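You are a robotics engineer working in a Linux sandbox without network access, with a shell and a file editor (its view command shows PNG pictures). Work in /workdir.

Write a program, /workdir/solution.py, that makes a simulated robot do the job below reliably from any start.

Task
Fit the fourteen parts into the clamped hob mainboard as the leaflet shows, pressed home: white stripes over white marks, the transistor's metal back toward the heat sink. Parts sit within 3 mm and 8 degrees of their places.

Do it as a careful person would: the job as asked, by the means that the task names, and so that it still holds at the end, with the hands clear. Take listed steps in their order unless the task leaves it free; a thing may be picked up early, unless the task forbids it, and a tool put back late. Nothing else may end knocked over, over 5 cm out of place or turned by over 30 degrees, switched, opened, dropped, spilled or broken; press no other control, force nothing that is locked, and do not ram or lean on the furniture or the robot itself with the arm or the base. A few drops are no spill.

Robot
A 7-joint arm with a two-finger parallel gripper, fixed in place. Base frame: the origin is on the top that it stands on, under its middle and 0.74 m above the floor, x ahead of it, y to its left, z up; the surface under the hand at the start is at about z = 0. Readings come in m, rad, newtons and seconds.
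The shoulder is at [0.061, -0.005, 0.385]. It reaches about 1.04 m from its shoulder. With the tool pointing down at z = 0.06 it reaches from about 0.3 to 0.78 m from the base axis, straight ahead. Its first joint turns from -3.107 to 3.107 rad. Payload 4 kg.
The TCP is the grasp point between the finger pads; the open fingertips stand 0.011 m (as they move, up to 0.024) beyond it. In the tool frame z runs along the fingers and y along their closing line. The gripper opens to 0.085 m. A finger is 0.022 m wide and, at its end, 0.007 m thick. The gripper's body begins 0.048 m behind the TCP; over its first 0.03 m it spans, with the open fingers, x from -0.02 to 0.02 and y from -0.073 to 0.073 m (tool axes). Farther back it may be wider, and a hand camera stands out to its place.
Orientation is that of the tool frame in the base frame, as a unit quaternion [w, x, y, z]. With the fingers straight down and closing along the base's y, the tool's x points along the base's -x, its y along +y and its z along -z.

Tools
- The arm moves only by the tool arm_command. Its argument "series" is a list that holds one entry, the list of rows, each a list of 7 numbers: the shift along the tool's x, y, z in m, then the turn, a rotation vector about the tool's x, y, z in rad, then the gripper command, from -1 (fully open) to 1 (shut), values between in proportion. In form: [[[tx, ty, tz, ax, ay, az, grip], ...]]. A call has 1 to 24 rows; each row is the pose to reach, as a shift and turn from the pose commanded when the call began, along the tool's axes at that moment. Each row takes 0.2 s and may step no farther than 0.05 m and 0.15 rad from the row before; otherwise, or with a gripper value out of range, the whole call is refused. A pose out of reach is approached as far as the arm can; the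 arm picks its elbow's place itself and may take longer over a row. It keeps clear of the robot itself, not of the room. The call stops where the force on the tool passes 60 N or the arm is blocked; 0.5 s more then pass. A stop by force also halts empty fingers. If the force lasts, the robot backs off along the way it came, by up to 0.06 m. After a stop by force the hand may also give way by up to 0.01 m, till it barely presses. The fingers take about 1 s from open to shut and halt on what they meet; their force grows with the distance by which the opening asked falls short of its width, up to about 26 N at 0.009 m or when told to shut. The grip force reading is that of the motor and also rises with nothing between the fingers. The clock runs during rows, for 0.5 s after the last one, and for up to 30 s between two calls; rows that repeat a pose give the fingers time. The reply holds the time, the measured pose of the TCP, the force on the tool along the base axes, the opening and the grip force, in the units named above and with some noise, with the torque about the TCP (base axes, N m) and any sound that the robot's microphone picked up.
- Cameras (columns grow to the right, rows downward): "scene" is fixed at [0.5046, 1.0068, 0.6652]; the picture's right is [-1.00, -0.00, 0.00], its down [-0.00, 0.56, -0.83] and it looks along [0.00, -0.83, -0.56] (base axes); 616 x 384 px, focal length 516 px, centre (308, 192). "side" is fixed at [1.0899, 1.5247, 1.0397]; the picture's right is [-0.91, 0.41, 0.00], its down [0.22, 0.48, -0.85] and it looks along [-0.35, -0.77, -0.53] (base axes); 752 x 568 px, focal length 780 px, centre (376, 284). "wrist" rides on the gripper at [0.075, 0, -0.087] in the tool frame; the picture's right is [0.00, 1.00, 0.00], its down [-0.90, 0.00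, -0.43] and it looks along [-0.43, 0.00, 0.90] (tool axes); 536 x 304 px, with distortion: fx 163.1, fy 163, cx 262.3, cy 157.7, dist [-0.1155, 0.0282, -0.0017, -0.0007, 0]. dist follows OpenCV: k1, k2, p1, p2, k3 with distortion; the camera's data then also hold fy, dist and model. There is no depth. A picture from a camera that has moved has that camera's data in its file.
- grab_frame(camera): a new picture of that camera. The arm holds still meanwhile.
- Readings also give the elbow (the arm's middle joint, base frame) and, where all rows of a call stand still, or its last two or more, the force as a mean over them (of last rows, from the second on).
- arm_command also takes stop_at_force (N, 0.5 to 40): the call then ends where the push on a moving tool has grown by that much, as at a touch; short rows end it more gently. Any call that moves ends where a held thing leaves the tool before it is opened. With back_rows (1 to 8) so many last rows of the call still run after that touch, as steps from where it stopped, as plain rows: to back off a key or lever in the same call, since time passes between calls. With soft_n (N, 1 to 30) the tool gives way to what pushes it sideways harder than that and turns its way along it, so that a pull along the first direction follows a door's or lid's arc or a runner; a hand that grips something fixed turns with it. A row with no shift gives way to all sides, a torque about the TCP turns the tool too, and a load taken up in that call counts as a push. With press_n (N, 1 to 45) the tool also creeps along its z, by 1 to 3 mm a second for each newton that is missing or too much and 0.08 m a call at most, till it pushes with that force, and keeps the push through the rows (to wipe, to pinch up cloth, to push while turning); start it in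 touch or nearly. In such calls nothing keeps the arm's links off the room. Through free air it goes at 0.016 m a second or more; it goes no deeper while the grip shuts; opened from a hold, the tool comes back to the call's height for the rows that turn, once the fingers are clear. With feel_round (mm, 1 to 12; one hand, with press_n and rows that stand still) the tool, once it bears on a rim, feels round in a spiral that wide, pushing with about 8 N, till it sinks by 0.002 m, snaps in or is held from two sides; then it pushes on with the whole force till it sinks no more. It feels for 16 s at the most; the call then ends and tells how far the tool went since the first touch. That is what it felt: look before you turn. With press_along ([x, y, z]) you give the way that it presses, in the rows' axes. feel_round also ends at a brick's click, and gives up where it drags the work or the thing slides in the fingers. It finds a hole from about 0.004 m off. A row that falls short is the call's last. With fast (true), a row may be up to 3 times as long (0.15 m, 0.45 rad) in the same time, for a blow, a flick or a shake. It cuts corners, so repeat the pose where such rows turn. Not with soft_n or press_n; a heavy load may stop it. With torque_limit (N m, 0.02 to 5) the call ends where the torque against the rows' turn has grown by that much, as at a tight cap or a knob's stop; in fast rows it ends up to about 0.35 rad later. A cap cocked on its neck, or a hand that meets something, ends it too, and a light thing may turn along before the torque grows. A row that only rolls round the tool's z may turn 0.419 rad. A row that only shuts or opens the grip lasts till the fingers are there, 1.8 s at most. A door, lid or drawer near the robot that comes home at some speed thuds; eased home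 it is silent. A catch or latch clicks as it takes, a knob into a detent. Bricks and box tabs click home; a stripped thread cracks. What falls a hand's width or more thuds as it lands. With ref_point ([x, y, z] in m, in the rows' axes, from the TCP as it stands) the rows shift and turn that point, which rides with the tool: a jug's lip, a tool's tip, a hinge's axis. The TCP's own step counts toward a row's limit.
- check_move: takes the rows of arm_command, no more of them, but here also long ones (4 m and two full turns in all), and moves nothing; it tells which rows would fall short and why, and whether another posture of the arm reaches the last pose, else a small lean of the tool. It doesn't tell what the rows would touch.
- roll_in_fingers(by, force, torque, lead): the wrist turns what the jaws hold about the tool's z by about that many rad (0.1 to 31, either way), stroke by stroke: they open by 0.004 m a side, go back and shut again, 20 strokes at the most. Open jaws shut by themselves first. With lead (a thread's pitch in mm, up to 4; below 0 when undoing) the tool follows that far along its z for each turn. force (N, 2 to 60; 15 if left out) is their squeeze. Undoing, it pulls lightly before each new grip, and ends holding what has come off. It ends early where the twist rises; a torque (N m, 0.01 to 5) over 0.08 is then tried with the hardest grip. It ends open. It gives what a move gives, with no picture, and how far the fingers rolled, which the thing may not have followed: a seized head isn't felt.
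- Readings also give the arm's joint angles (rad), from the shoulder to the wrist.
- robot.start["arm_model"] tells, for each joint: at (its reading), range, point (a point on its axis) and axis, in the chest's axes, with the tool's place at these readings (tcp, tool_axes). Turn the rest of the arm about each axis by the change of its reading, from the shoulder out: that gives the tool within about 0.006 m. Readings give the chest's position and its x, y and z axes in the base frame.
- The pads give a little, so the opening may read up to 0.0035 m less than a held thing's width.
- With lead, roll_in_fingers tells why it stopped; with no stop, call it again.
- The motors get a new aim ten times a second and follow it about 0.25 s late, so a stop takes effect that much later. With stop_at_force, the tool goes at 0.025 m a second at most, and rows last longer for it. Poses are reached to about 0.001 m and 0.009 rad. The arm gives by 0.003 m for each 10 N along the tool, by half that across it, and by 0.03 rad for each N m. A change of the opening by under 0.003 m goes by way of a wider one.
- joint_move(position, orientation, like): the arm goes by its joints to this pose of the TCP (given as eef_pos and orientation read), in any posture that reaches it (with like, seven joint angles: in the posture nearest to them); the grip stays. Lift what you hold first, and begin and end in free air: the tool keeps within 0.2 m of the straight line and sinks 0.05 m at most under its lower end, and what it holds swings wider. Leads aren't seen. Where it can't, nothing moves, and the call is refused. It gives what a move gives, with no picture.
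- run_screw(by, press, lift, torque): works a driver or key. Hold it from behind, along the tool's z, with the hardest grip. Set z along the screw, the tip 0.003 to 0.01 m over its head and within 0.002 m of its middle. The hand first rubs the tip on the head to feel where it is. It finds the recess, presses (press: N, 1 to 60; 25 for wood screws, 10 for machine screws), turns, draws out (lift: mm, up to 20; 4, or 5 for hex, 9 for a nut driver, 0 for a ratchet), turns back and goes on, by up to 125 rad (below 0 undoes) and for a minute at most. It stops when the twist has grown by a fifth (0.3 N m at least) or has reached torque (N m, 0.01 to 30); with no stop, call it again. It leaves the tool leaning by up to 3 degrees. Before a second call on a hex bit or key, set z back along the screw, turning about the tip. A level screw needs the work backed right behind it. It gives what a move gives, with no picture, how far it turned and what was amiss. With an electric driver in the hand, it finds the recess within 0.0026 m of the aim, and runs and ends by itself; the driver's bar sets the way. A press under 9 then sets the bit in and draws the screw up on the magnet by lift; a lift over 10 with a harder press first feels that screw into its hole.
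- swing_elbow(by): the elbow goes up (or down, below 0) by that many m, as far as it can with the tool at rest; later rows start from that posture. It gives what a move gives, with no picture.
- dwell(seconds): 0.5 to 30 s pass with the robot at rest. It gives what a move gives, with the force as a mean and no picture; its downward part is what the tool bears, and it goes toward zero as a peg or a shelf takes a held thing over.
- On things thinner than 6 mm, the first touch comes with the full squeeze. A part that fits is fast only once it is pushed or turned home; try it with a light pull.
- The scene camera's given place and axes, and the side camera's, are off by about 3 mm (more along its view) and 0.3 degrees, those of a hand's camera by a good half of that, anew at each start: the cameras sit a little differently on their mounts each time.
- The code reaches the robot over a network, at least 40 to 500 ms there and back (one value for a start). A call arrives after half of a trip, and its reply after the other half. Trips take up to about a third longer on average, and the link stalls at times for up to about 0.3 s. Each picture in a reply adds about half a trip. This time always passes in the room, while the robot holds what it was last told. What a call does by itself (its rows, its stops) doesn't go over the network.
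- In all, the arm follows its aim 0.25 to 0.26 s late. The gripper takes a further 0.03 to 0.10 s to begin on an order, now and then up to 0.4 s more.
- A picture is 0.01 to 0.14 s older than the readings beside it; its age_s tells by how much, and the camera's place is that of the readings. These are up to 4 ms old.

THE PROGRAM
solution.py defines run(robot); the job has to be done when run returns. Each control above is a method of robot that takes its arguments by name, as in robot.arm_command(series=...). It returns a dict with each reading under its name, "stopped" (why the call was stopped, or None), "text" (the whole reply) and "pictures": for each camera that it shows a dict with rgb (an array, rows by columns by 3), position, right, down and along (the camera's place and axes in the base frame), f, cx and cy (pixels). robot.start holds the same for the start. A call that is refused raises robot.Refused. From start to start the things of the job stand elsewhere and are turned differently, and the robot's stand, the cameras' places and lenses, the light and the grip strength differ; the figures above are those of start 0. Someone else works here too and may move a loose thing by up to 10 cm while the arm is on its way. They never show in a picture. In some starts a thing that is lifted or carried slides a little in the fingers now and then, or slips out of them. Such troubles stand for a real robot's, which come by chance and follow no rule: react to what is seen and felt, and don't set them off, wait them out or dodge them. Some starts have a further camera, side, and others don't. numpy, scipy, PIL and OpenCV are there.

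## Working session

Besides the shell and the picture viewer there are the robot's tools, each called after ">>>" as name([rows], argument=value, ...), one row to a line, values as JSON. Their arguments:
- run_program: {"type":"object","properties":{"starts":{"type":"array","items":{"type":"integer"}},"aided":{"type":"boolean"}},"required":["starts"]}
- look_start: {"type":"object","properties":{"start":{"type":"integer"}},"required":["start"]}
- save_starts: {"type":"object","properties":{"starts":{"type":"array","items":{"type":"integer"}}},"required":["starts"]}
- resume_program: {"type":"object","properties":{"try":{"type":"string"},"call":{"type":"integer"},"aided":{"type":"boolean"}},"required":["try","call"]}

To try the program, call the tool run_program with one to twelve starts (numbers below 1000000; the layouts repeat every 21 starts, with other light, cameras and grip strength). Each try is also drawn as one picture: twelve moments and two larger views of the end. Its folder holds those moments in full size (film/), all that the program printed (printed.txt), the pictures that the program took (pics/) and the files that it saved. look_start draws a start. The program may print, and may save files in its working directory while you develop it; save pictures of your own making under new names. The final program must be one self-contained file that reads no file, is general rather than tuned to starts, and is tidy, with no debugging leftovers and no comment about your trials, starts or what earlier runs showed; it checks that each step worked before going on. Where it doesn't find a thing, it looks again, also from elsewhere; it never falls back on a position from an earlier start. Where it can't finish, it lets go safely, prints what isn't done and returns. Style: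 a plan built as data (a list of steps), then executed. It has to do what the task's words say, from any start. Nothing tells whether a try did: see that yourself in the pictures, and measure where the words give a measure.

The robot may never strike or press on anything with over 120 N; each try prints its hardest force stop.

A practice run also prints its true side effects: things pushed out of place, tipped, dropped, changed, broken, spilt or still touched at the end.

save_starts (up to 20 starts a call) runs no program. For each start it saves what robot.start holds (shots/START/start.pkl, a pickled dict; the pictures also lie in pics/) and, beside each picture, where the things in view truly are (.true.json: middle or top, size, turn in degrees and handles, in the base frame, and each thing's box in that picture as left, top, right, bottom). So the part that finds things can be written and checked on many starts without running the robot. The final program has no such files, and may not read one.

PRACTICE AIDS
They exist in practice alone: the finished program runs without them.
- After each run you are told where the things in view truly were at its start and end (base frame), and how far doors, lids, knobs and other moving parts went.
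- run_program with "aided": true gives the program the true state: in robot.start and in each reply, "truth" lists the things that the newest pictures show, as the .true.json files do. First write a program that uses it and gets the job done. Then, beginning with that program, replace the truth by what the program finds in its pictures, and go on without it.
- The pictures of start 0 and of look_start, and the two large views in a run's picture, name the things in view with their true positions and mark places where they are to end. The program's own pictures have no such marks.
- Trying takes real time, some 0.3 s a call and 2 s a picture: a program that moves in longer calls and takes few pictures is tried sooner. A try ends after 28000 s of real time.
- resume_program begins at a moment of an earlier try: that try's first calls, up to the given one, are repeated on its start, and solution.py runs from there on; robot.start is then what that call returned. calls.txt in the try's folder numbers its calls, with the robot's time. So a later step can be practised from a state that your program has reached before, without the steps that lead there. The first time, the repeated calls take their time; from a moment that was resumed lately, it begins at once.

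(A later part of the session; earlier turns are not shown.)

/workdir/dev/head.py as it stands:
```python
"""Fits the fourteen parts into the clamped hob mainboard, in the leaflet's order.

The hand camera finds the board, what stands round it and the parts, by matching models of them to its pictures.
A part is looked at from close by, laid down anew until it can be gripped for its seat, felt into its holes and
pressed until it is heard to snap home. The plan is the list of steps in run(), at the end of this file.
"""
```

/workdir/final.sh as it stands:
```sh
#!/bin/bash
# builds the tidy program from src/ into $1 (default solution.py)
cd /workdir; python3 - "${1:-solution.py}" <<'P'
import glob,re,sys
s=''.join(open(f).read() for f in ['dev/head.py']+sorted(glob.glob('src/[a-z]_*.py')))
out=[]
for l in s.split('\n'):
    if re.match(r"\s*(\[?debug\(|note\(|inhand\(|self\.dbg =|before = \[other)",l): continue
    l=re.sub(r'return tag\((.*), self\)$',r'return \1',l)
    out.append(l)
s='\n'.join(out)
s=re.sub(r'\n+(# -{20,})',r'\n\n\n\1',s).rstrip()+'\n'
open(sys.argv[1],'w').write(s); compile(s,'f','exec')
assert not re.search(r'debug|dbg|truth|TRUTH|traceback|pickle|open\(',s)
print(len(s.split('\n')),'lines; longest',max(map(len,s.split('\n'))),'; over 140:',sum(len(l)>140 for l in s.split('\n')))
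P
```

```bash
cd /workdir; cp -r src old/src17; ./final.sh; md5sum solution.py old/final_035.py; diff old/final_035.py solution.py
```

```text
2315 lines; longest 139 ; over 140: 0
536d5721cbd58b7ac0cd4d5953f2b337  solution.py
2bb7252cdc092b46f6f792129ea2c580  old/final_035.py
193c193
<         self.missed, self.failed, self.rested, self.fumbles = [], [], [], 0
---
>         self.missed, self.failed, self.rested, self.fumbles, self.searches = [], [], [], 0, 0
304,305c304,307
< def stand_solids():
<     return [block('any', 220, 360, -5, 105, 20, 45), block('any', 120, 120, 0, 500, 60), block('any', 220, 220, 0, 60)]
---
> def stand_solids(underside):
>     """The robot's overhanging plate from this height up, its column and its round foot."""
>     foot = [block('any', length, width, 0, 68) for length, width in ((220, 120), (185, 185), (120, 220))]
>     return [block('any', 220, 360, underside, 105, 20, 45), block('any', 120, 120, 0, 500, 60), *foot]
1113a1116,1117
> STAND = Thing(stand_solids(68), frame())
> FILLED_STAND = Thing(stand_solids(-5), frame())  # what comes from above can't use the room under the plate
1124c1128
<         self.foams, self.tall = [], [Thing(stand_solids(), frame())]
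---
>         self.foams, self.tall = [], [FILLED_STAND]
1128c1132,1133
<         return [thing for thing in (self.board, *self.foams, *self.tall, *self.parts) if thing.pose is not None and thing not in but]
---
>         things = (self.board, STAND, *self.foams, *self.tall, *self.parts)
>         return [thing for thing in things if thing.pose is not None and thing not in but]
1218a1224,1226
>     def views(self, part, place, pictures, count=3):
>         return views_of(part, place, pictures, [self.table, *self.things([part, FILLED_STAND])], count)
> 
1221c1229
<         views = views_of(part, place, pictures, [self.table, *self.things([part])], count)
---
>         views = self.views(part, place, pictures, count)
1223c1231
<         return estimate(part, place, views, levels, self.obstacles([part]), thorough) if views else None
---
>         return estimate(part, place, views, levels, self.obstacles([part, FILLED_STAND]), thorough) if views else None
1227c1235
<         views = views_of(part, apply(pose, part.middle), pictures, [self.table, *self.things([part])], 3)
---
>         views = self.views(part, apply(pose, part.middle), pictures)
1233c1241
<         views = views_of(part, apply(part.pose, part.middle), pictures, [self.table, *self.things([part])], 3)
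---
>         views = self.views(part, apply(part.pose, part.middle), pictures)
1490a1499
> STAND_BOUNDS = Obstacles(FILLED_STAND.boxes())
1496c1505
<     """A grip, the room that the fingers get on each side before they shut, and the part's pose then and at the end."""
---
>     """A grip, the fingers' room on each side before they shut, the part's pose then and at the end, and any level way out."""
1501a1511
>     way_out: tuple = (0, 0, 0)
1517c1527,1528
<         self.obstacles = scene.obstacles([part], 2.5 * MM * bool(part.fumbles))
---
>         berth = 2.5 * MM * bool(part.fumbles)
>         self.obstacles, self.around = scene.obstacles([part], berth), scene.obstacles([part, FILLED_STAND], berth)
1526a1538,1547
>     def way_out(self, tool, opening):
>         """The level shift that draws the fingers and the part out from under the stand's plate, or None if there is no room."""
>         points = np.vstack([apply(tool, HAND), apply(tool, finger_points(opening)), apply(self.part.pose, self.part.skin)])
>         for shift in np.outer(np.arange(0, 0.09, 0.005), unit(tool[:3, 2] * (-1, -1, 0))):
>             if shift.any() and self.around.shortfall(shifted(tool, shift + 3 * MM * Z), [opening], MM, 4 * MM) > 0:
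>                 break
>             if STAND_BOUNDS.distances(points + shift).min() > 0:
>                 return tuple(shift) if self.reaches(shifted(tool, shift)) else None
>         return None
> 
1611c1632,1634
<             self.rests[key] = Rest(pose, around, exits, fits, worth - 2 * sum(up @ other > 0.95 for other in part.rested))
---
>             worth -= 2 * sum(up @ other > 0.95 for other in part.rested)
>             cramped = STAND_BOUNDS.distances(apply(part.pose, part.skin)).min() < 0.015  # a safe grip then counts for more
>             self.rests[key] = Rest(pose, around, exits, fits, worth * (0.1 if cramped else 1))
1678c1701
<                     places = [(shifted(source, GRAZE * clear / (1.5 * MM)), self.obstacles, play, clear),
---
>                     places = [(shifted(source, GRAZE * clear / (1.5 * MM)), self.around, play, clear),
1685,1687c1708,1710
<                 goal = self.setting_down(grip, rest)
<                 if goal is not None:
<                     return Move(score, grip, play, source, goal)
---
>                 way_out = self.way_out(source @ grip.hand, min(grip.width + 2 * play, STROKE))
>                 if way_out and (goal := self.setting_down(grip, rest)) is not None:
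>                     return Move(score, grip, play, source, goal, way_out)
1753c1776
<         self.gains, self.mount, self.surveys, self.searches = np.ones(3), np.zeros(6), 0, 0
---
>         self.gains, self.mount, self.surveys = np.ones(3), np.zeros(6), 0
1906,1907c1929,1930
<             self.searches += 1
<             for lean in (Z, *tube_skin(0.5, [1], 3) @ turn(self.searches * Z)):
---
>             part.searches += 1
>             for lean in (Z, *tube_skin(0.5, [1], 3) @ turn(part.searches * Z)):
1958c1981,1987
<         entry = shifted(goal, -depth * closing[2] * closing * (1, 1, 0))  # the fingers go in along a tilted part's faces
---
>         entry = shifted(goal, move.way_out - depth * closing[2] * closing * (1, 1, 0))  # the fingers go in along a tilted part's faces
> 
>         def retreat():
>             if any(move.way_out):
>                 arm.move(shifted(arm.aim, (entry - arm.aim)[:3, 3] * (1, 1, 0) + 6 * MM * Z), step=6 * MM)
>             self.ascend()
> 
1969c1998
<             self.ascend()
---
>             retreat()
1982c2011
<             self.ascend()
---
>             retreat()
1984c2013
<         self.ascend()
---
>         retreat()
2156c2185
<         origin = part.pose
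---
>         origin = shifted(part.pose, move.way_out)
2214,2217c2243,2249
<         """The loose parts near this one's seat, and those on the board that would be hemmed in later."""
<         scene = self.scene
<         strays = [other for other in scene.loose() if other is not part and scene.on_board(other) and len(other.failed) < 2]
<         return scene.loose_near(scene.seats(part)[0], part, 14 * MM) + strays
---
>         """The loose parts near this one's seat, those on the board that would be hemmed in later, and those lost round there."""
>         scene, seat = self.scene, self.scene.seats(part)[0]
>         others = [other for other in scene.loose() if other is not part]
>         strays = [other for other in others if scene.on_board(other) and len(other.failed) < 2]
>         lost = [other for other in others if other.pose is None and other.lost_at is not None and other.searches < 2
>                 and np.linalg.norm(other.lost_at[:2] - seat[:2, 3]) < 0.16]
>         return scene.loose_near(seat, part, 14 * MM) + strays + lost
```

```bash
cd /workdir; cp solution.py old/final_039.py; python -m pyflakes solution.py 2>&1 | head; grep -n "debug\|note(\|inhand(\|open(\|pickle" solution.py | head; cat /tmp/chk.py
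```

```text
python3.13: No module named pyflakes
import numpy as np
N='sink trans rect choke black card grey trafo fuse yellow relay blue purple buzzer'.split()
S=np.array([(-56,42),(-82,23),(-36,23),(24,42),(80,42),(-58,-6),(20,0),(78,0),(-82,-42),(-34,-42),(4,-42),(36,-42),(64,-42),(93,-42)],float)
H=np.array([33,27.5,27,35,31,31,32,27.5,27,28,25,29.5,27.5,24]); POLAR={'trans','rect','card','blue','purple'}
D={137:"374 386 33 90;355 412 28 -90;355 366 28 -90;374 306 35 -90;374 250 31 90;326 388 31 -90;332 310 32 90;332 252 28 90;290 414 27 -90;290 364 28 -90;290 326 26 -90;290 294 30 -90;290 266 28 -90;290 237 25 -90",
138:"336 -374 33 0;361 -355 29 -180;316 -355 27 180;256 -374 35 180;200 -374 31 180;338 -326 31 180;260 -332 32 180;202 -332 28 0;362 -290 27 0;314 -290 28 180;276 -290 25 0;244 -290 30 180;216 -290 28 180;187 -290 25 180",
139:"537 9 33 45;542 40 28 -135;510 8 27 -135;481 -48 35 45;441 -88 31 45;505 44 31 -135;454 -15 32 45;413 -56 28 45;496 86 27 45;462 52 28 -135;436 26 25 -135;413 3 30 -135;393 -17 28 -135;373 -37 24 45",
140:"236 -324 33 0;262 -305 29 180;216 -305 28 180;156 -324 35 180;100 -324 31 0;238 -276 31 180;160 -282 32 0;102 -282 28 180;263 -240 27 0;214 -240 28 180;176 -240 25 180;144 -240 30 180;116 -240 28 180;87 -240 24 180",
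141:"186 -374 33 180;212 -355 28 180;166 -355 27 180;106 -374 35 180;49 -374 31 180;188 -326 31 180;110 -332 32 180;52 -332 28 180;210 -290 27 0;164 -290 28 0;126 -290 25 0;94 -290 30 180;66 -290 28 180;37 -290 24 180",
142:"467 150 34 -135;472 182 28 -135;439 149 28 -135;410 94 36 45;371 54 31 45;434 185 31 -135;383 126 32 45;342 85 28 -135;426 228 27 -135;392 194 28 -135;365 167 25 45;342 144 29 -135;323 125 28 -135;302 104 25 45",
143:"136 -374 33 0;162 -355 28 180;116 -355 27 180;56 -374 35 0;0 -374 31 180;138 -326 31 180;60 -332 32 0;2 -332 29 180;162 -290 27 180;114 -290 29 180;76 -290 26 180;44 -290 30 -180;16 -290 27 180;-13 -290 25 0",
144:"336 -324 33 0;362 -305 28 180;316 -305 27 180;256 -324 36 180;200 -324 31 0;338 -276 32 180;260 -282 32 0;202 -282 28 0;362 -240 27 0;314 -240 28 180;276 -240 25 0;244 -240 30 -180;215 -240 29 180;187 -240 25 0",
145:"324 436 34 -90;305 462 28 -90;305 416 28 -90;324 356 36 90;324 300 31 90;276 438 31 -90;282 360 33 -90;282 303 28 90;240 463 27 -90;240 414 28 90;240 376 25 90;240 344 30 -90;240 316 28 -90;240 287 24 -90",
146:"537 79 33 -135;542 111 28 -135;510 79 27 -135;481 22 36 45;441 -17 31 -135;505 115 31 -135;454 55 32 -135;413 14 28 -135;497 157 27 45;462 123 28 -135;435 96 26 -135;413 74 31 -135;393 54 27 -135;372 33 25 45",
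152:"467 79 33 -135;472 111 28 -135;439 79 27 -135;410 22 35 -135;370 -17 31 45;434 114 31 -135;383 55 33 -135;342 14 28 -135;425 156 27 -135;392 123 29 -135;365 96 26 45;342 74 30 -135;323 54 28 -135;302 33 25 45"}
for k,t in D.items():
    A=np.array([r.split() for r in t.split(';')],float); p=A[:,0]+1j*A[:,1]; s=S[:,0]+1j*S[:,1]
    r=np.vdot(s-s.mean(),p-p.mean()); r/=abs(r); e=np.hypot(abs(p-p.mean()-r*(s-s.mean())),A[:,2]-H); yaw=np.degrees(np.angle(r))
    dy=[abs((a-yaw+90)%(360 if n in POLAR else 180)-90) for a,n in zip(A[:,3],N)]
    print(k,'worst %.1f mm (%s), worst yaw %.1f deg, highest +%.1f mm'%(e.max(),N[e.argmax()],max(dy),(A[:,2]-H).max()))
```

>>> run_program(starts=[170,171,172,173,174,175,176,177,178,179,180])

```text
start 170: the program ran to its end; ended at 2300 s after 1029 calls; force stops 0; side effects: none; picture: runs/039_start170/film.png
truly, at the start (base frame, m): heat sink middle [0.495, -0.086, 0.019], turned 102.0 degrees; power transistor middle [0.447, -0.277, 0.022], turned 180.0 degrees; rectifier module middle [-0.133, -0.235, 0.021], turned -164.0 degrees; ring choke middle [0.498, -0.417, 0.008], turned 132.0 degrees; black film capacitor middle [0.016, -0.418, 0.009], turned -46.0 degrees; control card middle [-0.139, -0.288, 0.025], turned -164.0 degrees; grey film capacitor middle [0.251, -0.156, 0.01], turned 10.0 degrees; small transformer middle [0.213, -0.398, 0.014], turned 175.0 degrees; ceramic fuse middle [0.097, -0.377, 0.003], turned 19.0 degrees; yellow film capacitor middle [0.541, -0.26, 0.007], turned 91.0 degrees; white relay middle [-0.041, -0.21, 0.02], turned -170.0 degrees; blue can capacitor middle [0.147, -0.11, 0.007], turned -176.0 degrees; purple can capacitor middle [0.332, -0.427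, 0.006], turned -170.0 degrees; buzzer middle [-0.083, -0.384, 0.01], turned 137.0 degrees; leaflet middle [0.097, -0.548, 0.133], turned -180.0 degrees
truly, at the end (base frame, m): heat sink middle [0.186, -0.324, 0.033], turned 180.0 degrees; power transistor middle [0.212, -0.305, 0.029], turned 180.0 degrees; rectifier module middle [0.166, -0.305, 0.027], turned 180.0 degrees; ring choke middle [0.106, -0.324, 0.035], turned 0.0 degrees; black film capacitor middle [0.049, -0.324, 0.031], turned 180.0 degrees; control card middle [0.188, -0.276, 0.031], turned 180.0 degrees; grey film capacitor middle [0.11, -0.282, 0.033], turned 180.0 degrees; small transformer middle [0.052, -0.282, 0.028], turned 0.0 degrees; ceramic fuse middle [0.213, -0.24, 0.027], turned 180.0 degrees; yellow film capacitor middle [0.164, -0.24, 0.028], turned 180.0 degrees; white relay middle [0.126, -0.24, 0.025], turned 180.0 degrees; blue can capacitor middle [0.094, -0.24, 0.03], turned 180.0 degrees; purple can capacitor middle [0.066, -0.24, 0.028], turned 180.0 degrees; buzzer middle [0.037, -0.24, 0.025], turned 180.0 degrees; leaflet middle [0.097, -0.548, 0.133], turned -180.0 degrees; pink parts block middle [0.385, -0.277, 0.007], turned 180.0 degrees
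ring choke: it slipped out of the fingers; trying again
ring choke: the arm finds no way there; trying again
transformer: it has been moved; trying again
transformer: it is not where it seemed to be; trying again
blue can: it slipped out of the fingers; trying again
All fourteen parts are fitted.

start 171: the program ran to its end; ended at 1750 s after 734 calls; force stops 0; side effects: none; picture: runs/039_start171/film.png
truly, at the start (base frame, m): heat sink middle [0.476, 0.311, 0.019], turned 158.0 degrees; power transistor middle [0.759, 0.297, 0.022], turned -135.0 degrees; rectifier module middle [0.3, -0.027, 0.021], turned -120.0 degrees; ring choke middle [0.443, 0.193, 0.008], turned 85.0 degrees; black film capacitor middle [0.408, -0.339, 0.009], turned 121.0 degrees; control card middle [0.333, -0.069, 0.025], turned -120.0 degrees; grey film capacitor middle [0.736, 0.136, 0.01], turned 27.0 degrees; small transformer middle [0.559, 0.267, 0.014], turned 22.0 degrees; ceramic fuse middle [0.56, 0.057, 0.023], turned -57.0 degrees; yellow film capacitor middle [0.636, 0.37, 0.007], turned 91.0 degrees; white relay middle [0.356, -0.236, 0.008], turned -111.0 degrees; blue can capacitor middle [0.492, -0.124, 0.007], turned -49.0 degrees; purple can capacitor middle [0.514, 0.227, 0.006], turned -56.0 degrees; buzzer middle [0.469, -0.064, 0.008], turned 38.0 degrees; leaflet middle [0.754, -0.069, 0.133], turned -135.0 degrees; pink parts block middle [0.298, -0.031, 0.012], turned -120.0 degrees
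truly, at the end (base frame, m): heat sink middle [0.608, 0.079, 0.033], turned -135.0 degrees; power transistor middle [0.613, 0.111, 0.028], turned -135.0 degrees; rectifier module middle [0.58, 0.079, 0.027], turned -135.0 degrees; ring choke middle [0.552, 0.023, 0.035], turned 45.0 degrees; black film capacitor middle [0.512, -0.017, 0.032], turned -135.0 degrees; control card middle [0.576, 0.115, 0.031], turned -135.0 degrees; grey film capacitor middle [0.525, 0.055, 0.032], turned -135.0 degrees; small transformer middle [0.484, 0.014, 0.028], turned 45.0 degrees; ceramic fuse middle [0.567, 0.157, 0.027], turned -135.0 degrees; yellow film capacitor middle [0.533, 0.123, 0.028], turned 45.0 degrees; white relay middle [0.506, 0.096, 0.025], turned -135.0 degrees; blue can capacitor middle [0.484, 0.074, 0.03], turned -135.0 degrees; purple can capacitor middle [0.464, 0.054, 0.028], turned -135.0 degrees; buzzer middle [0.443, 0.033, 0.024], turned -135.0 degrees; pink parts block middle [0.297, -0.031, 0.012], turned -120.0 degrees; pink parts block middle [0.715, 0.253, 0.007], turned -135.0 degrees
yellow capacitor: it slipped out of the fingers; trying again
yellow capacitor: it slipped out of the fingers; trying again
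buzzer: the pins do not find their holes; trying again
All fourteen parts are fitted.

start 172: the program ran to its end; ended at 1859 s after 804 calls; force stops 0; side effects: none; picture: runs/039_start172/film.png
truly, at the start (base frame, m): heat sink middle [0.462, -0.403, 0.019], turned 10.0 degrees; power transistor middle [0.525, -0.275, 0.022], turned -176.0 degrees; rectifier module middle [0.001, -0.231, 0.021], turned 177.0 degrees; ring choke middle [0.286, -0.101, 0.008], turned -146.0 degrees; black film capacitor middle [0.331, -0.393, 0.009], turned 42.0 degrees; control card middle [-0.021, -0.28, 0.025], turned 177.0 degrees; grey film capacitor middle [0.423, -0.073, 0.01], turned 46.0 degrees; small transformer middle [0.354, -0.067, 0.014], turned 100.0 degrees; ceramic fuse middle [0.089, -0.358, 0.003], turned 78.0 degrees; yellow film capacitor middle [0.173, -0.381, 0.007], turned -46.0 degrees; white relay middle [0.07, -0.331, 0.008], turned 5.0 degrees; blue can capacitor middle [-0.135, -0.336, 0.007], turned -120.0 degrees; purple can capacitor middle [0.598, -0.375, 0.006], turned 143.0 degrees; buzzer middle [-0.185, -0.179, 0.01], turned 144.0 degrees; leaflet middle [0.23, -0.538, 0.133], turned 180.0 degrees; pink parts block middle [0.463, -0.28, 0.007], turned -176.0 degrees
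truly, at the end (base frame, m): heat sink middle [0.286, -0.324, 0.033], turned 180.0 degrees; power transistor middle [0.312, -0.305, 0.028], turned 180.0 degrees; rectifier module middle [0.266, -0.305, 0.027], turned 180.0 degrees; ring choke middle [0.206, -0.324, 0.035], turned 180.0 degrees; black film capacitor middle [0.15, -0.324, 0.031], turned 0.0 degrees; control card middle [0.288, -0.276, 0.031], turned 180.0 degrees; grey film capacitor middle [0.21, -0.282, 0.032], turned 180.0 degrees; small transformer middle [0.152, -0.282, 0.028], turned 0.0 degrees; ceramic fuse middle [0.313, -0.24, 0.027], turned 180.0 degrees; yellow film capacitor middle [0.264, -0.24, 0.028], turned 180.0 degrees; white relay middle [0.226, -0.24, 0.025], turned -180.0 degrees; blue can capacitor middle [0.194, -0.24, 0.029], turned 180.0 degrees; purple can capacitor middle [0.166, -0.24, 0.028], turned -180.0 degrees; buzzer middle [0.137, -0.24, 0.025], turned 180.0 degrees; pink parts block middle [-0.003, -0.231, 0.012], turned 177.0 degrees; pink parts block middle [0.464, -0.28, 0.007], turned -175.0 degrees
fuse: the fingers met something; trying again
fuse: the fingers met something; trying again
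All fourteen parts are fitted.

start 173: the program ran to its end; ended at 1608 s after 736 calls; force stops 0; side effects: none; picture: runs/039_start173/film.png
truly, at the start (base frame, m): heat sink middle [0.649, 0.369, 0.019], turned 127.0 degrees; power transistor middle [0.618, 0.297, 0.022], turned -135.0 degrees; rectifier module middle [0.217, -0.104, 0.021], turned -135.0 degrees; ring choke middle [0.583, 0.134, 0.008], turned -55.0 degrees; black film capacitor middle [0.283, -0.222, 0.009], turned 117.0 degrees; control card middle [0.238, -0.153, 0.025], turned -135.0 degrees; grey film capacitor middle [0.311, 0.332, 0.01], turned -42.0 degrees; small transformer middle [0.811, 0.19, 0.014], turned 99.0 degrees; ceramic fuse middle [0.361, 0.192, 0.003], turned 17.0 degrees; yellow film capacitor middle [0.742, 0.17, 0.007], turned 143.0 degrees; white relay middle [0.314, -0.046, 0.008], turned 58.0 degrees; blue can capacitor middle [0.108, -0.245, 0.007], turned 136.0 degrees; purple can capacitor middle [0.722, 0.231, 0.006], turned -118.0 degrees; buzzer middle [0.369, -0.238, 0.01], turned -153.0 degrees; leaflet middle [0.602, -0.056, 0.133], turned -133.0 degrees; pink parts block middle [0.574, 0.253, 0.007], turned -135.0 degrees
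truly, at the end (base frame, m): heat sink middle [0.467, 0.079, 0.033], turned -135.0 degrees; power transistor middle [0.472, 0.111, 0.028], turned -135.0 degrees; rectifier module middle [0.439, 0.079, 0.028], turned -135.0 degrees; ring choke middle [0.41, 0.023, 0.036], turned -135.0 degrees; black film capacitor middle [0.371, -0.017, 0.031], turned 45.0 degrees; control card middle [0.434, 0.115, 0.031], turned -135.0 degrees; grey film capacitor middle [0.383, 0.055, 0.033], turned -135.0 degrees; small transformer middle [0.342, 0.014, 0.029], turned -135.0 degrees; ceramic fuse middle [0.425, 0.157, 0.027], turned -135.0 degrees; yellow film capacitor middle [0.392, 0.123, 0.029], turned -135.0 degrees; white relay middle [0.365, 0.096, 0.025], turned 45.0 degrees; blue can capacitor middle [0.342, 0.074, 0.03], turned -135.0 degrees; purple can capacitor middle [0.322, 0.054, 0.028], turned -135.0 degrees; buzzer middle [0.302, 0.033, 0.024], turned 45.0 degrees; pink parts block middle [0.213, -0.108, 0.012], turned -135.0 degrees; pink parts block middle [0.573, 0.252, 0.007], turned -135.0 degrees
All fourteen parts are fitted.

start 174: the program ran to its end; ended at 1767 s after 716 calls; force stops 0; side effects: none; picture: runs/039_start174/film.png
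truly, at the start (base frame, m): heat sink middle [0.501, -0.447, 0.019], turned 15.0 degrees; power transistor middle [0.556, -0.332, 0.022], turned 179.0 degrees; rectifier module middle [-0.049, -0.239, 0.021], turned -164.0 degrees; ring choke middle [0.359, -0.245, 0.022], turned 23.0 degrees; black film capacitor middle [-0.037, -0.508, 0.009], turned 83.0 degrees; control card middle [-0.054, -0.293, 0.025], turned -164.0 degrees; grey film capacitor middle [0.325, -0.157, 0.01], turned -161.0 degrees; small transformer middle [0.489, -0.069, 0.014], turned 108.0 degrees; ceramic fuse middle [-0.061, -0.418, 0.003], turned -36.0 degrees; yellow film capacitor middle [0.418, -0.447, 0.007], turned 52.0 degrees; white relay middle [0.18, -0.456, 0.008], turned -97.0 degrees; blue can capacitor middle [-0.22, -0.313, 0.007], turned 151.0 degrees; purple can capacitor middle [0.433, -0.161, 0.006], turned 82.0 degrees; buzzer middle [0.024, -0.434, 0.01], turned -14.0 degrees; pink parts block middle [0.494, -0.331, 0.007], turned 179.0 degrees; leaflet middle [0.23, -0.588, 0.133], turned 180.0 degrees
truly, at the end (base frame, m): heat sink middle [0.286, -0.374, 0.033], turned 180.0 degrees; power transistor middle [0.312, -0.355, 0.028], turned 180.0 degrees; rectifier module middle [0.266, -0.355, 0.027], turned 180.0 degrees; ring choke middle [0.206, -0.374, 0.035], turned 0.0 degrees; black film capacitor middle [0.15, -0.374, 0.031], turned 0.0 degrees; control card middle [0.288, -0.326, 0.031], turned 180.0 degrees; grey film capacitor middle [0.209, -0.332, 0.032], turned 0.0 degrees; small transformer middle [0.152, -0.332, 0.029], turned 0.0 degrees; ceramic fuse middle [0.312, -0.29, 0.027], turned 0.0 degrees; yellow film capacitor middle [0.263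, -0.29, 0.028], turned 180.0 degrees; white relay middle [0.226, -0.29, 0.025], turned 180.0 degrees; blue can capacitor middle [0.194, -0.29, 0.03], turned 180.0 degrees; purple can capacitor middle [0.166, -0.29, 0.028], turned 180.0 degrees; buzzer middle [0.137, -0.29, 0.024], turned 180.0 degrees; pink parts block middle [-0.054, -0.241, 0.012], turned -164.0 degrees; leaflet middle [0.23, -0.588, 0.133], turned 180.0 degrees
ring choke: the fingers met something; trying again
All fourteen parts are fitted.

start 175: the program ran to its end; ended at 1845 s after 819 calls; force stops 0; side effects: none; picture: runs/039_start175/film.png
truly, at the start (base frame, m): heat sink middle [0.46, -0.337, 0.014], turned -175.0 degrees; power transistor middle [0.497, -0.227, 0.022], turned 180.0 degrees; rectifier module middle [-0.049, -0.208, 0.021], turned 178.0 degrees; ring choke middle [0.51, -0.447, 0.008], turned -163.0 degrees; black film capacitor middle [-0.23, -0.315, 0.009], turned 84.0 degrees; control card middle [-0.071, -0.257, 0.025], turned 178.0 degrees; grey film capacitor middle [0.25, -0.132, 0.01], turned 98.0 degrees; small transformer middle [0.328, -0.266, 0.015], turned 80.0 degrees; ceramic fuse middle [-0.157, -0.32, 0.003], turned -128.0 degrees; yellow film capacitor middle [0.297, -0.043, 0.007], turned 121.0 degrees; white relay middle [0.093, -0.369, 0.008], turned 126.0 degrees; blue can capacitor middle [-0.088, -0.466, 0.007], turned 115.0 degrees; purple can capacitor middle [0.31, -0.345, 0.006], turned -16.0 degrees; buzzer middle [-0.026, -0.317, 0.01], turned -37.0 degrees; leaflet middle [0.191, -0.497, 0.133], turned -180.0 degrees; pink parts block middle [0.435, -0.227, 0.007], turned 180.0 degrees
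truly, at the end (base frame, m): heat sink middle [0.236, -0.274, 0.033], turned 0.0 degrees; power transistor middle [0.262, -0.255, 0.028], turned 180.0 degrees; rectifier module middle [0.216, -0.255, 0.027], turned -180.0 degrees; ring choke middle [0.156, -0.274, 0.035], turned -180.0 degrees; black film capacitor middle [0.1, -0.274, 0.031], turned -180.0 degrees; control card middle [0.238, -0.226, 0.031], turned -180.0 degrees; grey film capacitor middle [0.16, -0.232, 0.032], turned 0.0 degrees; small transformer middle [0.102, -0.232, 0.028], turned 180.0 degrees; ceramic fuse middle [0.263, -0.19, 0.027], turned 0.0 degrees; yellow film capacitor middle [0.214, -0.19, 0.029], turned 180.0 degrees; white relay middle [0.176, -0.19, 0.026], turned 0.0 degrees; blue can capacitor middle [0.144, -0.19, 0.031], turned -180.0 degrees; purple can capacitor middle [0.116, -0.19, 0.028], turned 180.0 degrees; buzzer middle [0.087, -0.19, 0.024], turned 0.0 degrees; leaflet middle [0.191, -0.497, 0.133], turned -180.0 degrees; pink parts block middle [-0.053, -0.208, 0.012], turned 178.0 degrees
buzzer: it is not where it seemed to be; trying again
buzzer: the pins do not find their holes; trying again
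All fourteen parts are fitted.

start 176: the program ran to its end; ended at 1608 s after 686 calls; force stops 0; side effects: none; picture: runs/039_start176/film.png
truly, at the start (base frame, m): heat sink middle [0.6, 0.414, 0.019], turned -48.0 degrees; power transistor middle [0.722, 0.29, 0.022], turned -135.0 degrees; rectifier module middle [0.26, -0.06, 0.021], turned -133.0 degrees; ring choke middle [0.373, 0.295, 0.008], turned 91.0 degrees; black film capacitor middle [0.368, 0.191, 0.009], turned -81.0 degrees; control card middle [0.283, -0.109, 0.025], turned -133.0 degrees; grey film capacitor middle [0.873, 0.301, 0.01], turned 102.0 degrees; small transformer middle [0.819, 0.274, 0.01], turned 122.0 degrees; ceramic fuse middle [0.305, -0.283, 0.003], turned -84.0 degrees; yellow film capacitor middle [0.358, 0.132, 0.007], turned 78.0 degrees; white relay middle [0.367, -0.18, 0.008], turned -18.0 degrees; blue can capacitor middle [0.557, 0.025, 0.007], turned 81.0 degrees; purple can capacitor middle [0.494, 0.36, 0.006], turned -138.0 degrees; buzzer middle [0.298, -0.22, 0.01], turned 3.0 degrees; leaflet middle [0.699, -0.044, 0.133], turned -137.0 degrees; pink parts block middle [0.679, 0.246, 0.007], turned -135.0 degrees
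truly, at the end (base frame, m): heat sink middle [0.538, 0.079, 0.033], turned 45.0 degrees; power transistor middle [0.542, 0.111, 0.028], turned -135.0 degrees; rectifier module middle [0.51, 0.079, 0.027], turned -135.0 degrees; ring choke middle [0.481, 0.023, 0.036], turned 45.0 degrees; black film capacitor middle [0.441, -0.017, 0.031], turned -135.0 degrees; control card middle [0.505, 0.115, 0.031], turned -135.0 degrees; grey film capacitor middle [0.454, 0.055, 0.032], turned -135.0 degrees; small transformer middle [0.413, 0.014, 0.028], turned -135.0 degrees; ceramic fuse middle [0.497, 0.158, 0.027], turned -135.0 degrees; yellow film capacitor middle [0.462, 0.123, 0.028], turned 45.0 degrees; white relay middle [0.436, 0.096, 0.025], turned 45.0 degrees; blue can capacitor middle [0.413, 0.074, 0.03], turned -135.0 degrees; purple can capacitor middle [0.393, 0.054, 0.028], turned -135.0 degrees; buzzer middle [0.373, 0.034, 0.025], turned 45.0 degrees; pink parts block middle [0.257, -0.064, 0.012], turned -132.0 degrees; leaflet middle [0.699, -0.044, 0.133], turned -137.0 degrees
All fourteen parts are fitted.

start 177: the program ran to its end; ended at 2065 s after 894 calls; force stops 0; side effects: none; picture: runs/039_start177/film.png
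truly, at the start (base frame, m): heat sink middle [0.813, 0.149, 0.019], turned 121.0 degrees; power transistor middle [0.653, 0.372, 0.022], turned -132.0 degrees; rectifier module middle [0.275, -0.025, 0.021], turned -136.0 degrees; ring choke middle [0.509, 0.059, 0.017], turned -135.0 degrees; black film capacitor middle [0.408, -0.041, 0.009], turned 106.0 degrees; control card middle [0.295, -0.075, 0.025], turned -136.0 degrees; grey film capacitor middle [0.641, 0.177, 0.01], turned 135.0 degrees; small transformer middle [0.739, 0.393, 0.014], turned -153.0 degrees; ceramic fuse middle [0.562, 0.105, 0.003], turned -120.0 degrees; yellow film capacitor middle [0.685, 0.206, 0.007], turned 23.0 degrees; white relay middle [0.327, -0.116, 0.008], turned -38.0 degrees; blue can capacitor middle [0.393, -0.086, 0.007], turned -68.0 degrees; purple can capacitor middle [0.484, 0.37, 0.006], turned 105.0 degrees; buzzer middle [0.368, 0.04, 0.01], turned -157.0 degrees; leaflet middle [0.626, -0.048, 0.133], turned -136.0 degrees; pink parts block middle [0.271, -0.029, 0.012], turned -136.0 degrees
truly, at the end (base frame, m): heat sink middle [0.537, 0.15, 0.033], turned 45.0 degrees; power transistor middle [0.542, 0.182, 0.028], turned -135.0 degrees; rectifier module middle [0.51, 0.149, 0.027], turned -135.0 degrees; ring choke middle [0.481, 0.093, 0.035], turned 45.0 degrees; black film capacitor middle [0.441, 0.054, 0.032], turned -135.0 degrees; control card middle [0.505, 0.185, 0.031], turned -135.0 degrees; grey film capacitor middle [0.454, 0.126, 0.033], turned 45.0 degrees; small transformer middle [0.413, 0.085, 0.028], turned 45.0 degrees; ceramic fuse middle [0.497, 0.228, 0.027], turned -135.0 degrees; yellow film capacitor middle [0.462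, 0.194, 0.028], turned 45.0 degrees; white relay middle [0.436, 0.167, 0.025], turned -135.0 degrees; blue can capacitor middle [0.413, 0.144, 0.03], turned -135.0 degrees; purple can capacitor middle [0.393, 0.125, 0.028], turned -135.0 degrees; buzzer middle [0.373, 0.104, 0.025], turned -135.0 degrees; pink parts block middle [0.268, -0.034, 0.012], turned -136.0 degrees; pink parts block middle [0.611, 0.326, 0.007], turned -132.0 degrees
heat sink: the fingers met something; trying again
buzzer: the fingers did not shut on it as they should; trying again
buzzer: it is not where it seemed to be; trying again
buzzer: the fingers did not shut on it as they should; trying again
buzzer: it is not where it seemed to be; trying again
blue can: it slipped out of the fingers; trying again
All fourteen parts are fitted.

start 178: the program ran to its end; ended at 1751 s after 774 calls; force stops 0; side effects: none; picture: runs/039_start178/film.png
truly, at the start (base frame, m): heat sink middle [0.648, 0.248, 0.023], turned -5.0 degrees; power transistor middle [0.794, 0.301, 0.022], turned -119.0 degrees; rectifier module middle [0.289, -0.072, 0.021], turned -144.0 degrees; ring choke middle [0.438, 0.268, 0.008], turned -66.0 degrees; black film capacitor middle [0.532, -0.071, 0.014], turned 62.0 degrees; control card middle [0.303, -0.124, 0.025], turned -144.0 degrees; grey film capacitor middle [0.648, 0.024, 0.014], turned 127.0 degrees; small transformer middle [0.434, 0.153, 0.014], turned 33.0 degrees; ceramic fuse middle [0.369, -0.276, 0.003], turned -137.0 degrees; yellow film capacitor middle [0.628, -0.005, 0.007], turned -138.0 degrees; white relay middle [0.6, -0.234, 0.008], turned 116.0 degrees; blue can capacitor middle [0.457, -0.121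, 0.007], turned 176.0 degrees; purple can capacitor middle [0.576, 0.395, 0.006], turned 88.0 degrees; buzzer middle [0.468, -0.149, 0.01], turned 128.0 degrees; leaflet middle [0.776, -0.063, 0.133], turned -134.0 degrees; pink parts block middle [0.285, -0.075, 0.012], turned -144.0 degrees
truly, at the end (base frame, m): heat sink middle [0.608, 0.079, 0.033], turned -135.0 degrees; power transistor middle [0.613, 0.111, 0.029], turned -135.0 degrees; rectifier module middle [0.581, 0.079, 0.027], turned -135.0 degrees; ring choke middle [0.551, 0.022, 0.035], turned 45.0 degrees; black film capacitor middle [0.512, -0.017, 0.031], turned -135.0 degrees; control card middle [0.576, 0.115, 0.031], turned -135.0 degrees; grey film capacitor middle [0.525, 0.055, 0.032], turned 45.0 degrees; small transformer middle [0.484, 0.014, 0.028], turned -135.0 degrees; ceramic fuse middle [0.568, 0.158, 0.027], turned -135.0 degrees; yellow film capacitor middle [0.533, 0.123, 0.028], turned 45.0 degrees; white relay middle [0.506, 0.096, 0.025], turned 45.0 degrees; blue can capacitor middle [0.484, 0.074, 0.03], turned -135.0 degrees; purple can capacitor middle [0.464, 0.053, 0.028], turned -135.0 degrees; buzzer middle [0.444, 0.033, 0.024], turned 45.0 degrees; pink parts block middle [0.285, -0.075, 0.012], turned -144.0 degrees; leaflet middle [0.776, -0.063, 0.133], turned -134.0 degrees
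buzzer: it is not where it seemed to be; trying again
All fourteen parts are fitted.

start 179: the program ran to its end; ended at 1684 s after 705 calls; force stops 0; side effects: none; picture: runs/039_start179/film.png
truly, at the start (base frame, m): heat sink middle [0.208, 0.551, 0.014], turned -88.0 degrees; power transistor middle [0.306, 0.657, 0.022], turned -88.0 degrees; rectifier module middle [0.217, 0.091, 0.021], turned -98.0 degrees; ring choke middle [0.485, 0.646, 0.008], turned 49.0 degrees; black film capacitor middle [0.448, 0.309, 0.009], turned -85.0 degrees; control card middle [0.264, 0.065, 0.025], turned -98.0 degrees; grey film capacitor middle [0.459, 0.345, 0.015], turned -175.0 degrees; small transformer middle [0.185, 0.656, 0.014], turned 15.0 degrees; ceramic fuse middle [0.318, 0.325, 0.023], turned -159.0 degrees; yellow film capacitor middle [0.175, 0.469, 0.007], turned 128.0 degrees; white relay middle [0.338, 0.118, 0.008], turned 170.0 degrees; blue can capacitor middle [0.402, 0.179, 0.007], turned -160.0 degrees; purple can capacitor middle [0.203, 0.309, 0.006], turned -2.0 degrees; buzzer middle [0.291, -0.097, 0.01], turned -160.0 degrees
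truly, at the end (base frame, m): heat sink middle [0.374, 0.386, 0.034], turned 90.0 degrees; power transistor middle [0.355, 0.412, 0.028], turned -90.0 degrees; rectifier module middle [0.355, 0.366, 0.027], turned -90.0 degrees; ring choke middle [0.374, 0.306, 0.035], turned -90.0 degrees; black film capacitor middle [0.374, 0.25, 0.031], turned 90.0 degrees; control card middle [0.326, 0.388, 0.031], turned -90.0 degrees; grey film capacitor middle [0.332, 0.31, 0.032], turned 90.0 degrees; small transformer middle [0.332, 0.252, 0.028], turned 90.0 degrees; ceramic fuse middle [0.29, 0.413, 0.027], turned -90.0 degrees; yellow film capacitor middle [0.29, 0.364, 0.028], turned 90.0 degrees; white relay middle [0.29, 0.326, 0.025], turned -90.0 degrees; blue can capacitor middle [0.29, 0.294, 0.03], turned -90.0 degrees; purple can capacitor middle [0.29, 0.266, 0.027], turned -90.0 degrees; buzzer middle [0.29, 0.237, 0.024], turned -90.0 degrees; pink parts block middle [0.217, 0.086, 0.012], turned -98.0 degrees; pink parts block middle [0.309, 0.595, 0.007], turned -88.0 degrees
blue can: it did not snap home; trying again
All fourteen parts are fitted.

start 180: the program ran to its end; ended at 1995 s after 772 calls; force stops 0; side effects: none; picture: runs/039_start180/film.png
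truly, at the start (base frame, m): heat sink middle [0.547, -0.07, 0.019], turned -128.0 degrees; power transistor middle [0.597, -0.327, 0.022], turned 180.0 degrees; rectifier module middle [-0.017, -0.287, 0.021], turned -163.0 degrees; ring choke middle [0.379, -0.451, 0.008], turned 69.0 degrees; black film capacitor middle [0.038, -0.562, 0.009], turned 23.0 degrees; control card middle [-0.021, -0.34, 0.025], turned -163.0 degrees; grey film capacitor middle [0.661, -0.388, 0.01], turned 80.0 degrees; small transformer middle [0.553, -0.452, 0.014], turned -70.0 degrees; ceramic fuse middle [0.041, -0.469, 0.003], turned -175.0 degrees; yellow film capacitor middle [0.251, -0.427, 0.007], turned 54.0 degrees; white relay middle [0.104, -0.37, 0.008], turned 113.0 degrees; blue can capacitor middle [0.33, -0.234, 0.007], turned -156.0 degrees; purple can capacitor middle [0.449, -0.176, 0.006], turned -75.0 degrees; buzzer middle [0.138, -0.469, 0.01], turned 180.0 degrees; pink parts block middle [0.535, -0.327, 0.007], turned 180.0 degrees
truly, at the end (base frame, m): heat sink middle [0.336, -0.374, 0.033], turned 180.0 degrees; power transistor middle [0.362, -0.355, 0.028], turned 180.0 degrees; rectifier module middle [0.316, -0.355, 0.027], turned -180.0 degrees; ring choke middle [0.256, -0.374, 0.035], turned 180.0 degrees; black film capacitor middle [0.2, -0.374, 0.031], turned 180.0 degrees; control card middle [0.338, -0.326, 0.031], turned -180.0 degrees; grey film capacitor middle [0.26, -0.332, 0.032], turned 180.0 degrees; small transformer middle [0.202, -0.332, 0.028], turned 0.0 degrees; ceramic fuse middle [0.36, -0.29, 0.027], turned 0.0 degrees; yellow film capacitor middle [0.314, -0.29, 0.028], turned 180.0 degrees; white relay middle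 [0.276, -0.29, 0.025], turned 0.0 degrees; blue can capacitor middle [0.244, -0.29, 0.03], turned -180.0 degrees; purple can capacitor middle [0.216, -0.29, 0.027], turned 180.0 degrees; buzzer middle [0.187, -0.29, 0.024], turned 0.0 degrees; pink parts block middle [0.535, -0.327, 0.007], turned -180.0 degrees; pink parts block middle [-0.023, -0.288, 0.012], turned -163.0 degrees
heat sink: the fingers met something; trying again
blue can: the fingers did not shut on it as they should; trying again
blue can: the fingers did not shut on it as they should; trying again
All fourteen parts are fitted.
```

```bash
cd /workdir; cat > /tmp/chk2.py <<'EOF'
import numpy as np
N='sink trans rect choke black card grey trafo fuse yellow relay blue purple buzzer'.split()
S=np.array([(-56,42),(-82,23),(-36,23),(24,42),(80,42),(-58,-6),(20,0),(78,0),(-82,-42),(-34,-42),(4,-42),(36,-42),(64,-42),(93,-42)],float)
H=np.array([33,27.5,27,35,31,31,32,27.5,27,28,25,29.5,27.5,24]); POLAR={'trans','rect','card','blue','purple'}
D={170:"186 -324 33 180;212 -305 29 180;166 -305 27 180;106 -324 35 0;49 -324 31 180;188 -276 31 180;110 -282 33 180;52 -282 28 0;213 -240 27 180;164 -240 28 180;126 -240 25 180;94 -240 30 180;66 -240 28 180;37 -240 25 180",
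171:"608 79 33 -135;613 111 28 -135;580 79 27 -135;552 23 35 45;512 -17 32 -135;576 115 31 -135;525 55 32 -135;484 14 28 45;567 157 27 -135;533 123 28 45;506 96 25 -135;484 74 30 -135;464 54 28 -135;443 33 24 -135",
172:"286 -324 33 180;312 -305 28 180;266 -305 27 180;206 -324 35 180;150 -324 31 0;288 -276 31 180;210 -282 32 180;152 -282 28 0;313 -240 27 180;264 -240 28 180;226 -240 25 -180;194 -240 29 180;166 -240 28 -180;137 -240 25 180",
173:"467 79 33 -135;472 111 28 -135;439 79 28 -135;410 23 36 -135;371 -17 31 45;434 115 31 -135;383 55 33 -135;342 14 29 -135;425 157 27 -135;392 123 29 -135;365 96 25 45;342 74 30 -135;322 54 28 -135;302 33 24 45",
174:"286 -374 33 180;312 -355 28 180;266 -355 27 180;206 -374 35 0;150 -374 31 0;288 -326 31 180;209 -332 32 0;152 -332 29 0;312 -290 27 0;263 -290 28 180;226 -290 25 180;194 -290 30 180;166 -290 28 180;137 -290 24 180",
175:"236 -274 33 0;262 -255 28 180;216 -255 27 -180;156 -274 35 -180;100 -274 31 -180;238 -226 31 -180;160 -232 32 0;102 -232 28 180;263 -190 27 0;214 -190 29 180;176 -190 26 0;144 -190 31 -180;116 -190 28 180;87 -190 24 0",
176:"538 79 33 45;542 111 28 -135;510 79 27 -135;481 23 36 45;441 -17 31 -135;505 115 31 -135;454 55 32 -135;413 14 28 -135;497 158 27 -135;462 123 28 45;436 96 25 45;413 74 30 -135;393 54 28 -135;373 34 25 45",
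177:"537 150 33 45;542 182 28 -135;510 149 27 -135;481 93 35 45;441 54 32 -135;505 185 31 -135;454 126 33 45;413 85 28 45;497 228 27 -135;462 194 28 45;436 167 25 -135;413 144 30 -135;393 125 28 -135;373 104 25 -135",
178:"608 79 33 -135;613 111 29 -135;581 79 27 -135;551 22 35 45;512 -17 31 -135;576 115 31 -135;525 55 32 45;484 14 28 -135;568 158 27 -135;533 123 28 45;506 96 25 45;484 74 30 -135;464 53 28 -135;444 33 24 45",
179:"374 386 34 90;355 412 28 -90;355 366 27 -90;374 306 35 -90;374 250 31 90;326 388 31 -90;332 310 32 90;332 252 28 90;290 413 27 -90;290 364 28 90;290 326 25 -90;290 294 30 -90;290 266 27 -90;290 237 24 -90",
180:"336 -374 33 180;362 -355 28 180;316 -355 27 -180;256 -374 35 180;200 -374 31 180;338 -326 31 -180;260 -332 32 180;202 -332 28 0;360 -290 27 0;314 -290 28 180;276 -290 25 0;244 -290 30 -180;216 -290 27 180;187 -290 24 0"}
def check(D):
  for k,t in D.items():
    A=np.array([r.split() for r in t.split(';')],float); p=A[:,0]+1j*A[:,1]; s=S[:,0]+1j*S[:,1]
    r=np.vdot(s-s.mean(),p-p.mean()); r/=abs(r); e=np.hypot(abs(p-p.mean()-r*(s-s.mean())),A[:,2]-H); yaw=np.degrees(np.angle(r))
    dy=[abs((a-yaw+90)%(360 if n in POLAR else 180)-90) for a,n in zip(A[:,3],N)]
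    print(k,'worst %.1f mm (%s), worst yaw %.1f deg, highest +%.1f mm (%s)'%(e.max(),N[e.argmax()],max(dy),(A[:,2]-H).max(),N[(A[:,2]-H).argmax()]))
if __name__=='__main__': check(D)
EOF
python /tmp/chk2.py; ls runs/039_start180 runs/039_start180/film; wc -l solution.py
```

```text
170 worst 1.5 mm (trans), worst yaw 0.1 deg, highest +1.5 mm (trans)
171 worst 1.0 mm (black), worst yaw 0.1 deg, highest +1.0 mm (black)
172 worst 1.0 mm (buzzer), worst yaw 0.0 deg, highest +1.0 mm (buzzer)
173 worst 1.5 mm (trafo), worst yaw 0.1 deg, highest +1.5 mm (trafo)
174 worst 1.5 mm (trafo), worst yaw 0.0 deg, highest +1.5 mm (trafo)
175 worst 1.5 mm (blue), worst yaw 0.0 deg, highest +1.5 mm (blue)
176 worst 1.1 mm (buzzer), worst yaw 0.1 deg, highest +1.0 mm (choke)
177 worst 1.1 mm (buzzer), worst yaw 0.1 deg, highest +1.0 mm (black)
178 worst 1.5 mm (trans), worst yaw 0.1 deg, highest +1.5 mm (trans)
179 worst 1.0 mm (sink), worst yaw 0.0 deg, highest +1.0 mm (sink)
180 worst 1.8 mm (fuse), worst yaw 0.1 deg, highest +0.5 mm (trans)
runs/039_start180:
calls.txt
film
film.png
pics
printed.txt
solution.py

runs/039_start180/film:
00_0s.png
01_48s.png
02_97s.png
03_172s.png
04_293s.png
05_463s.png
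06_718s.png
07_941s.png
08_1160s.png
09_1358s.png
10_1675s.png
11_1995s.png
2314 solution.py
```

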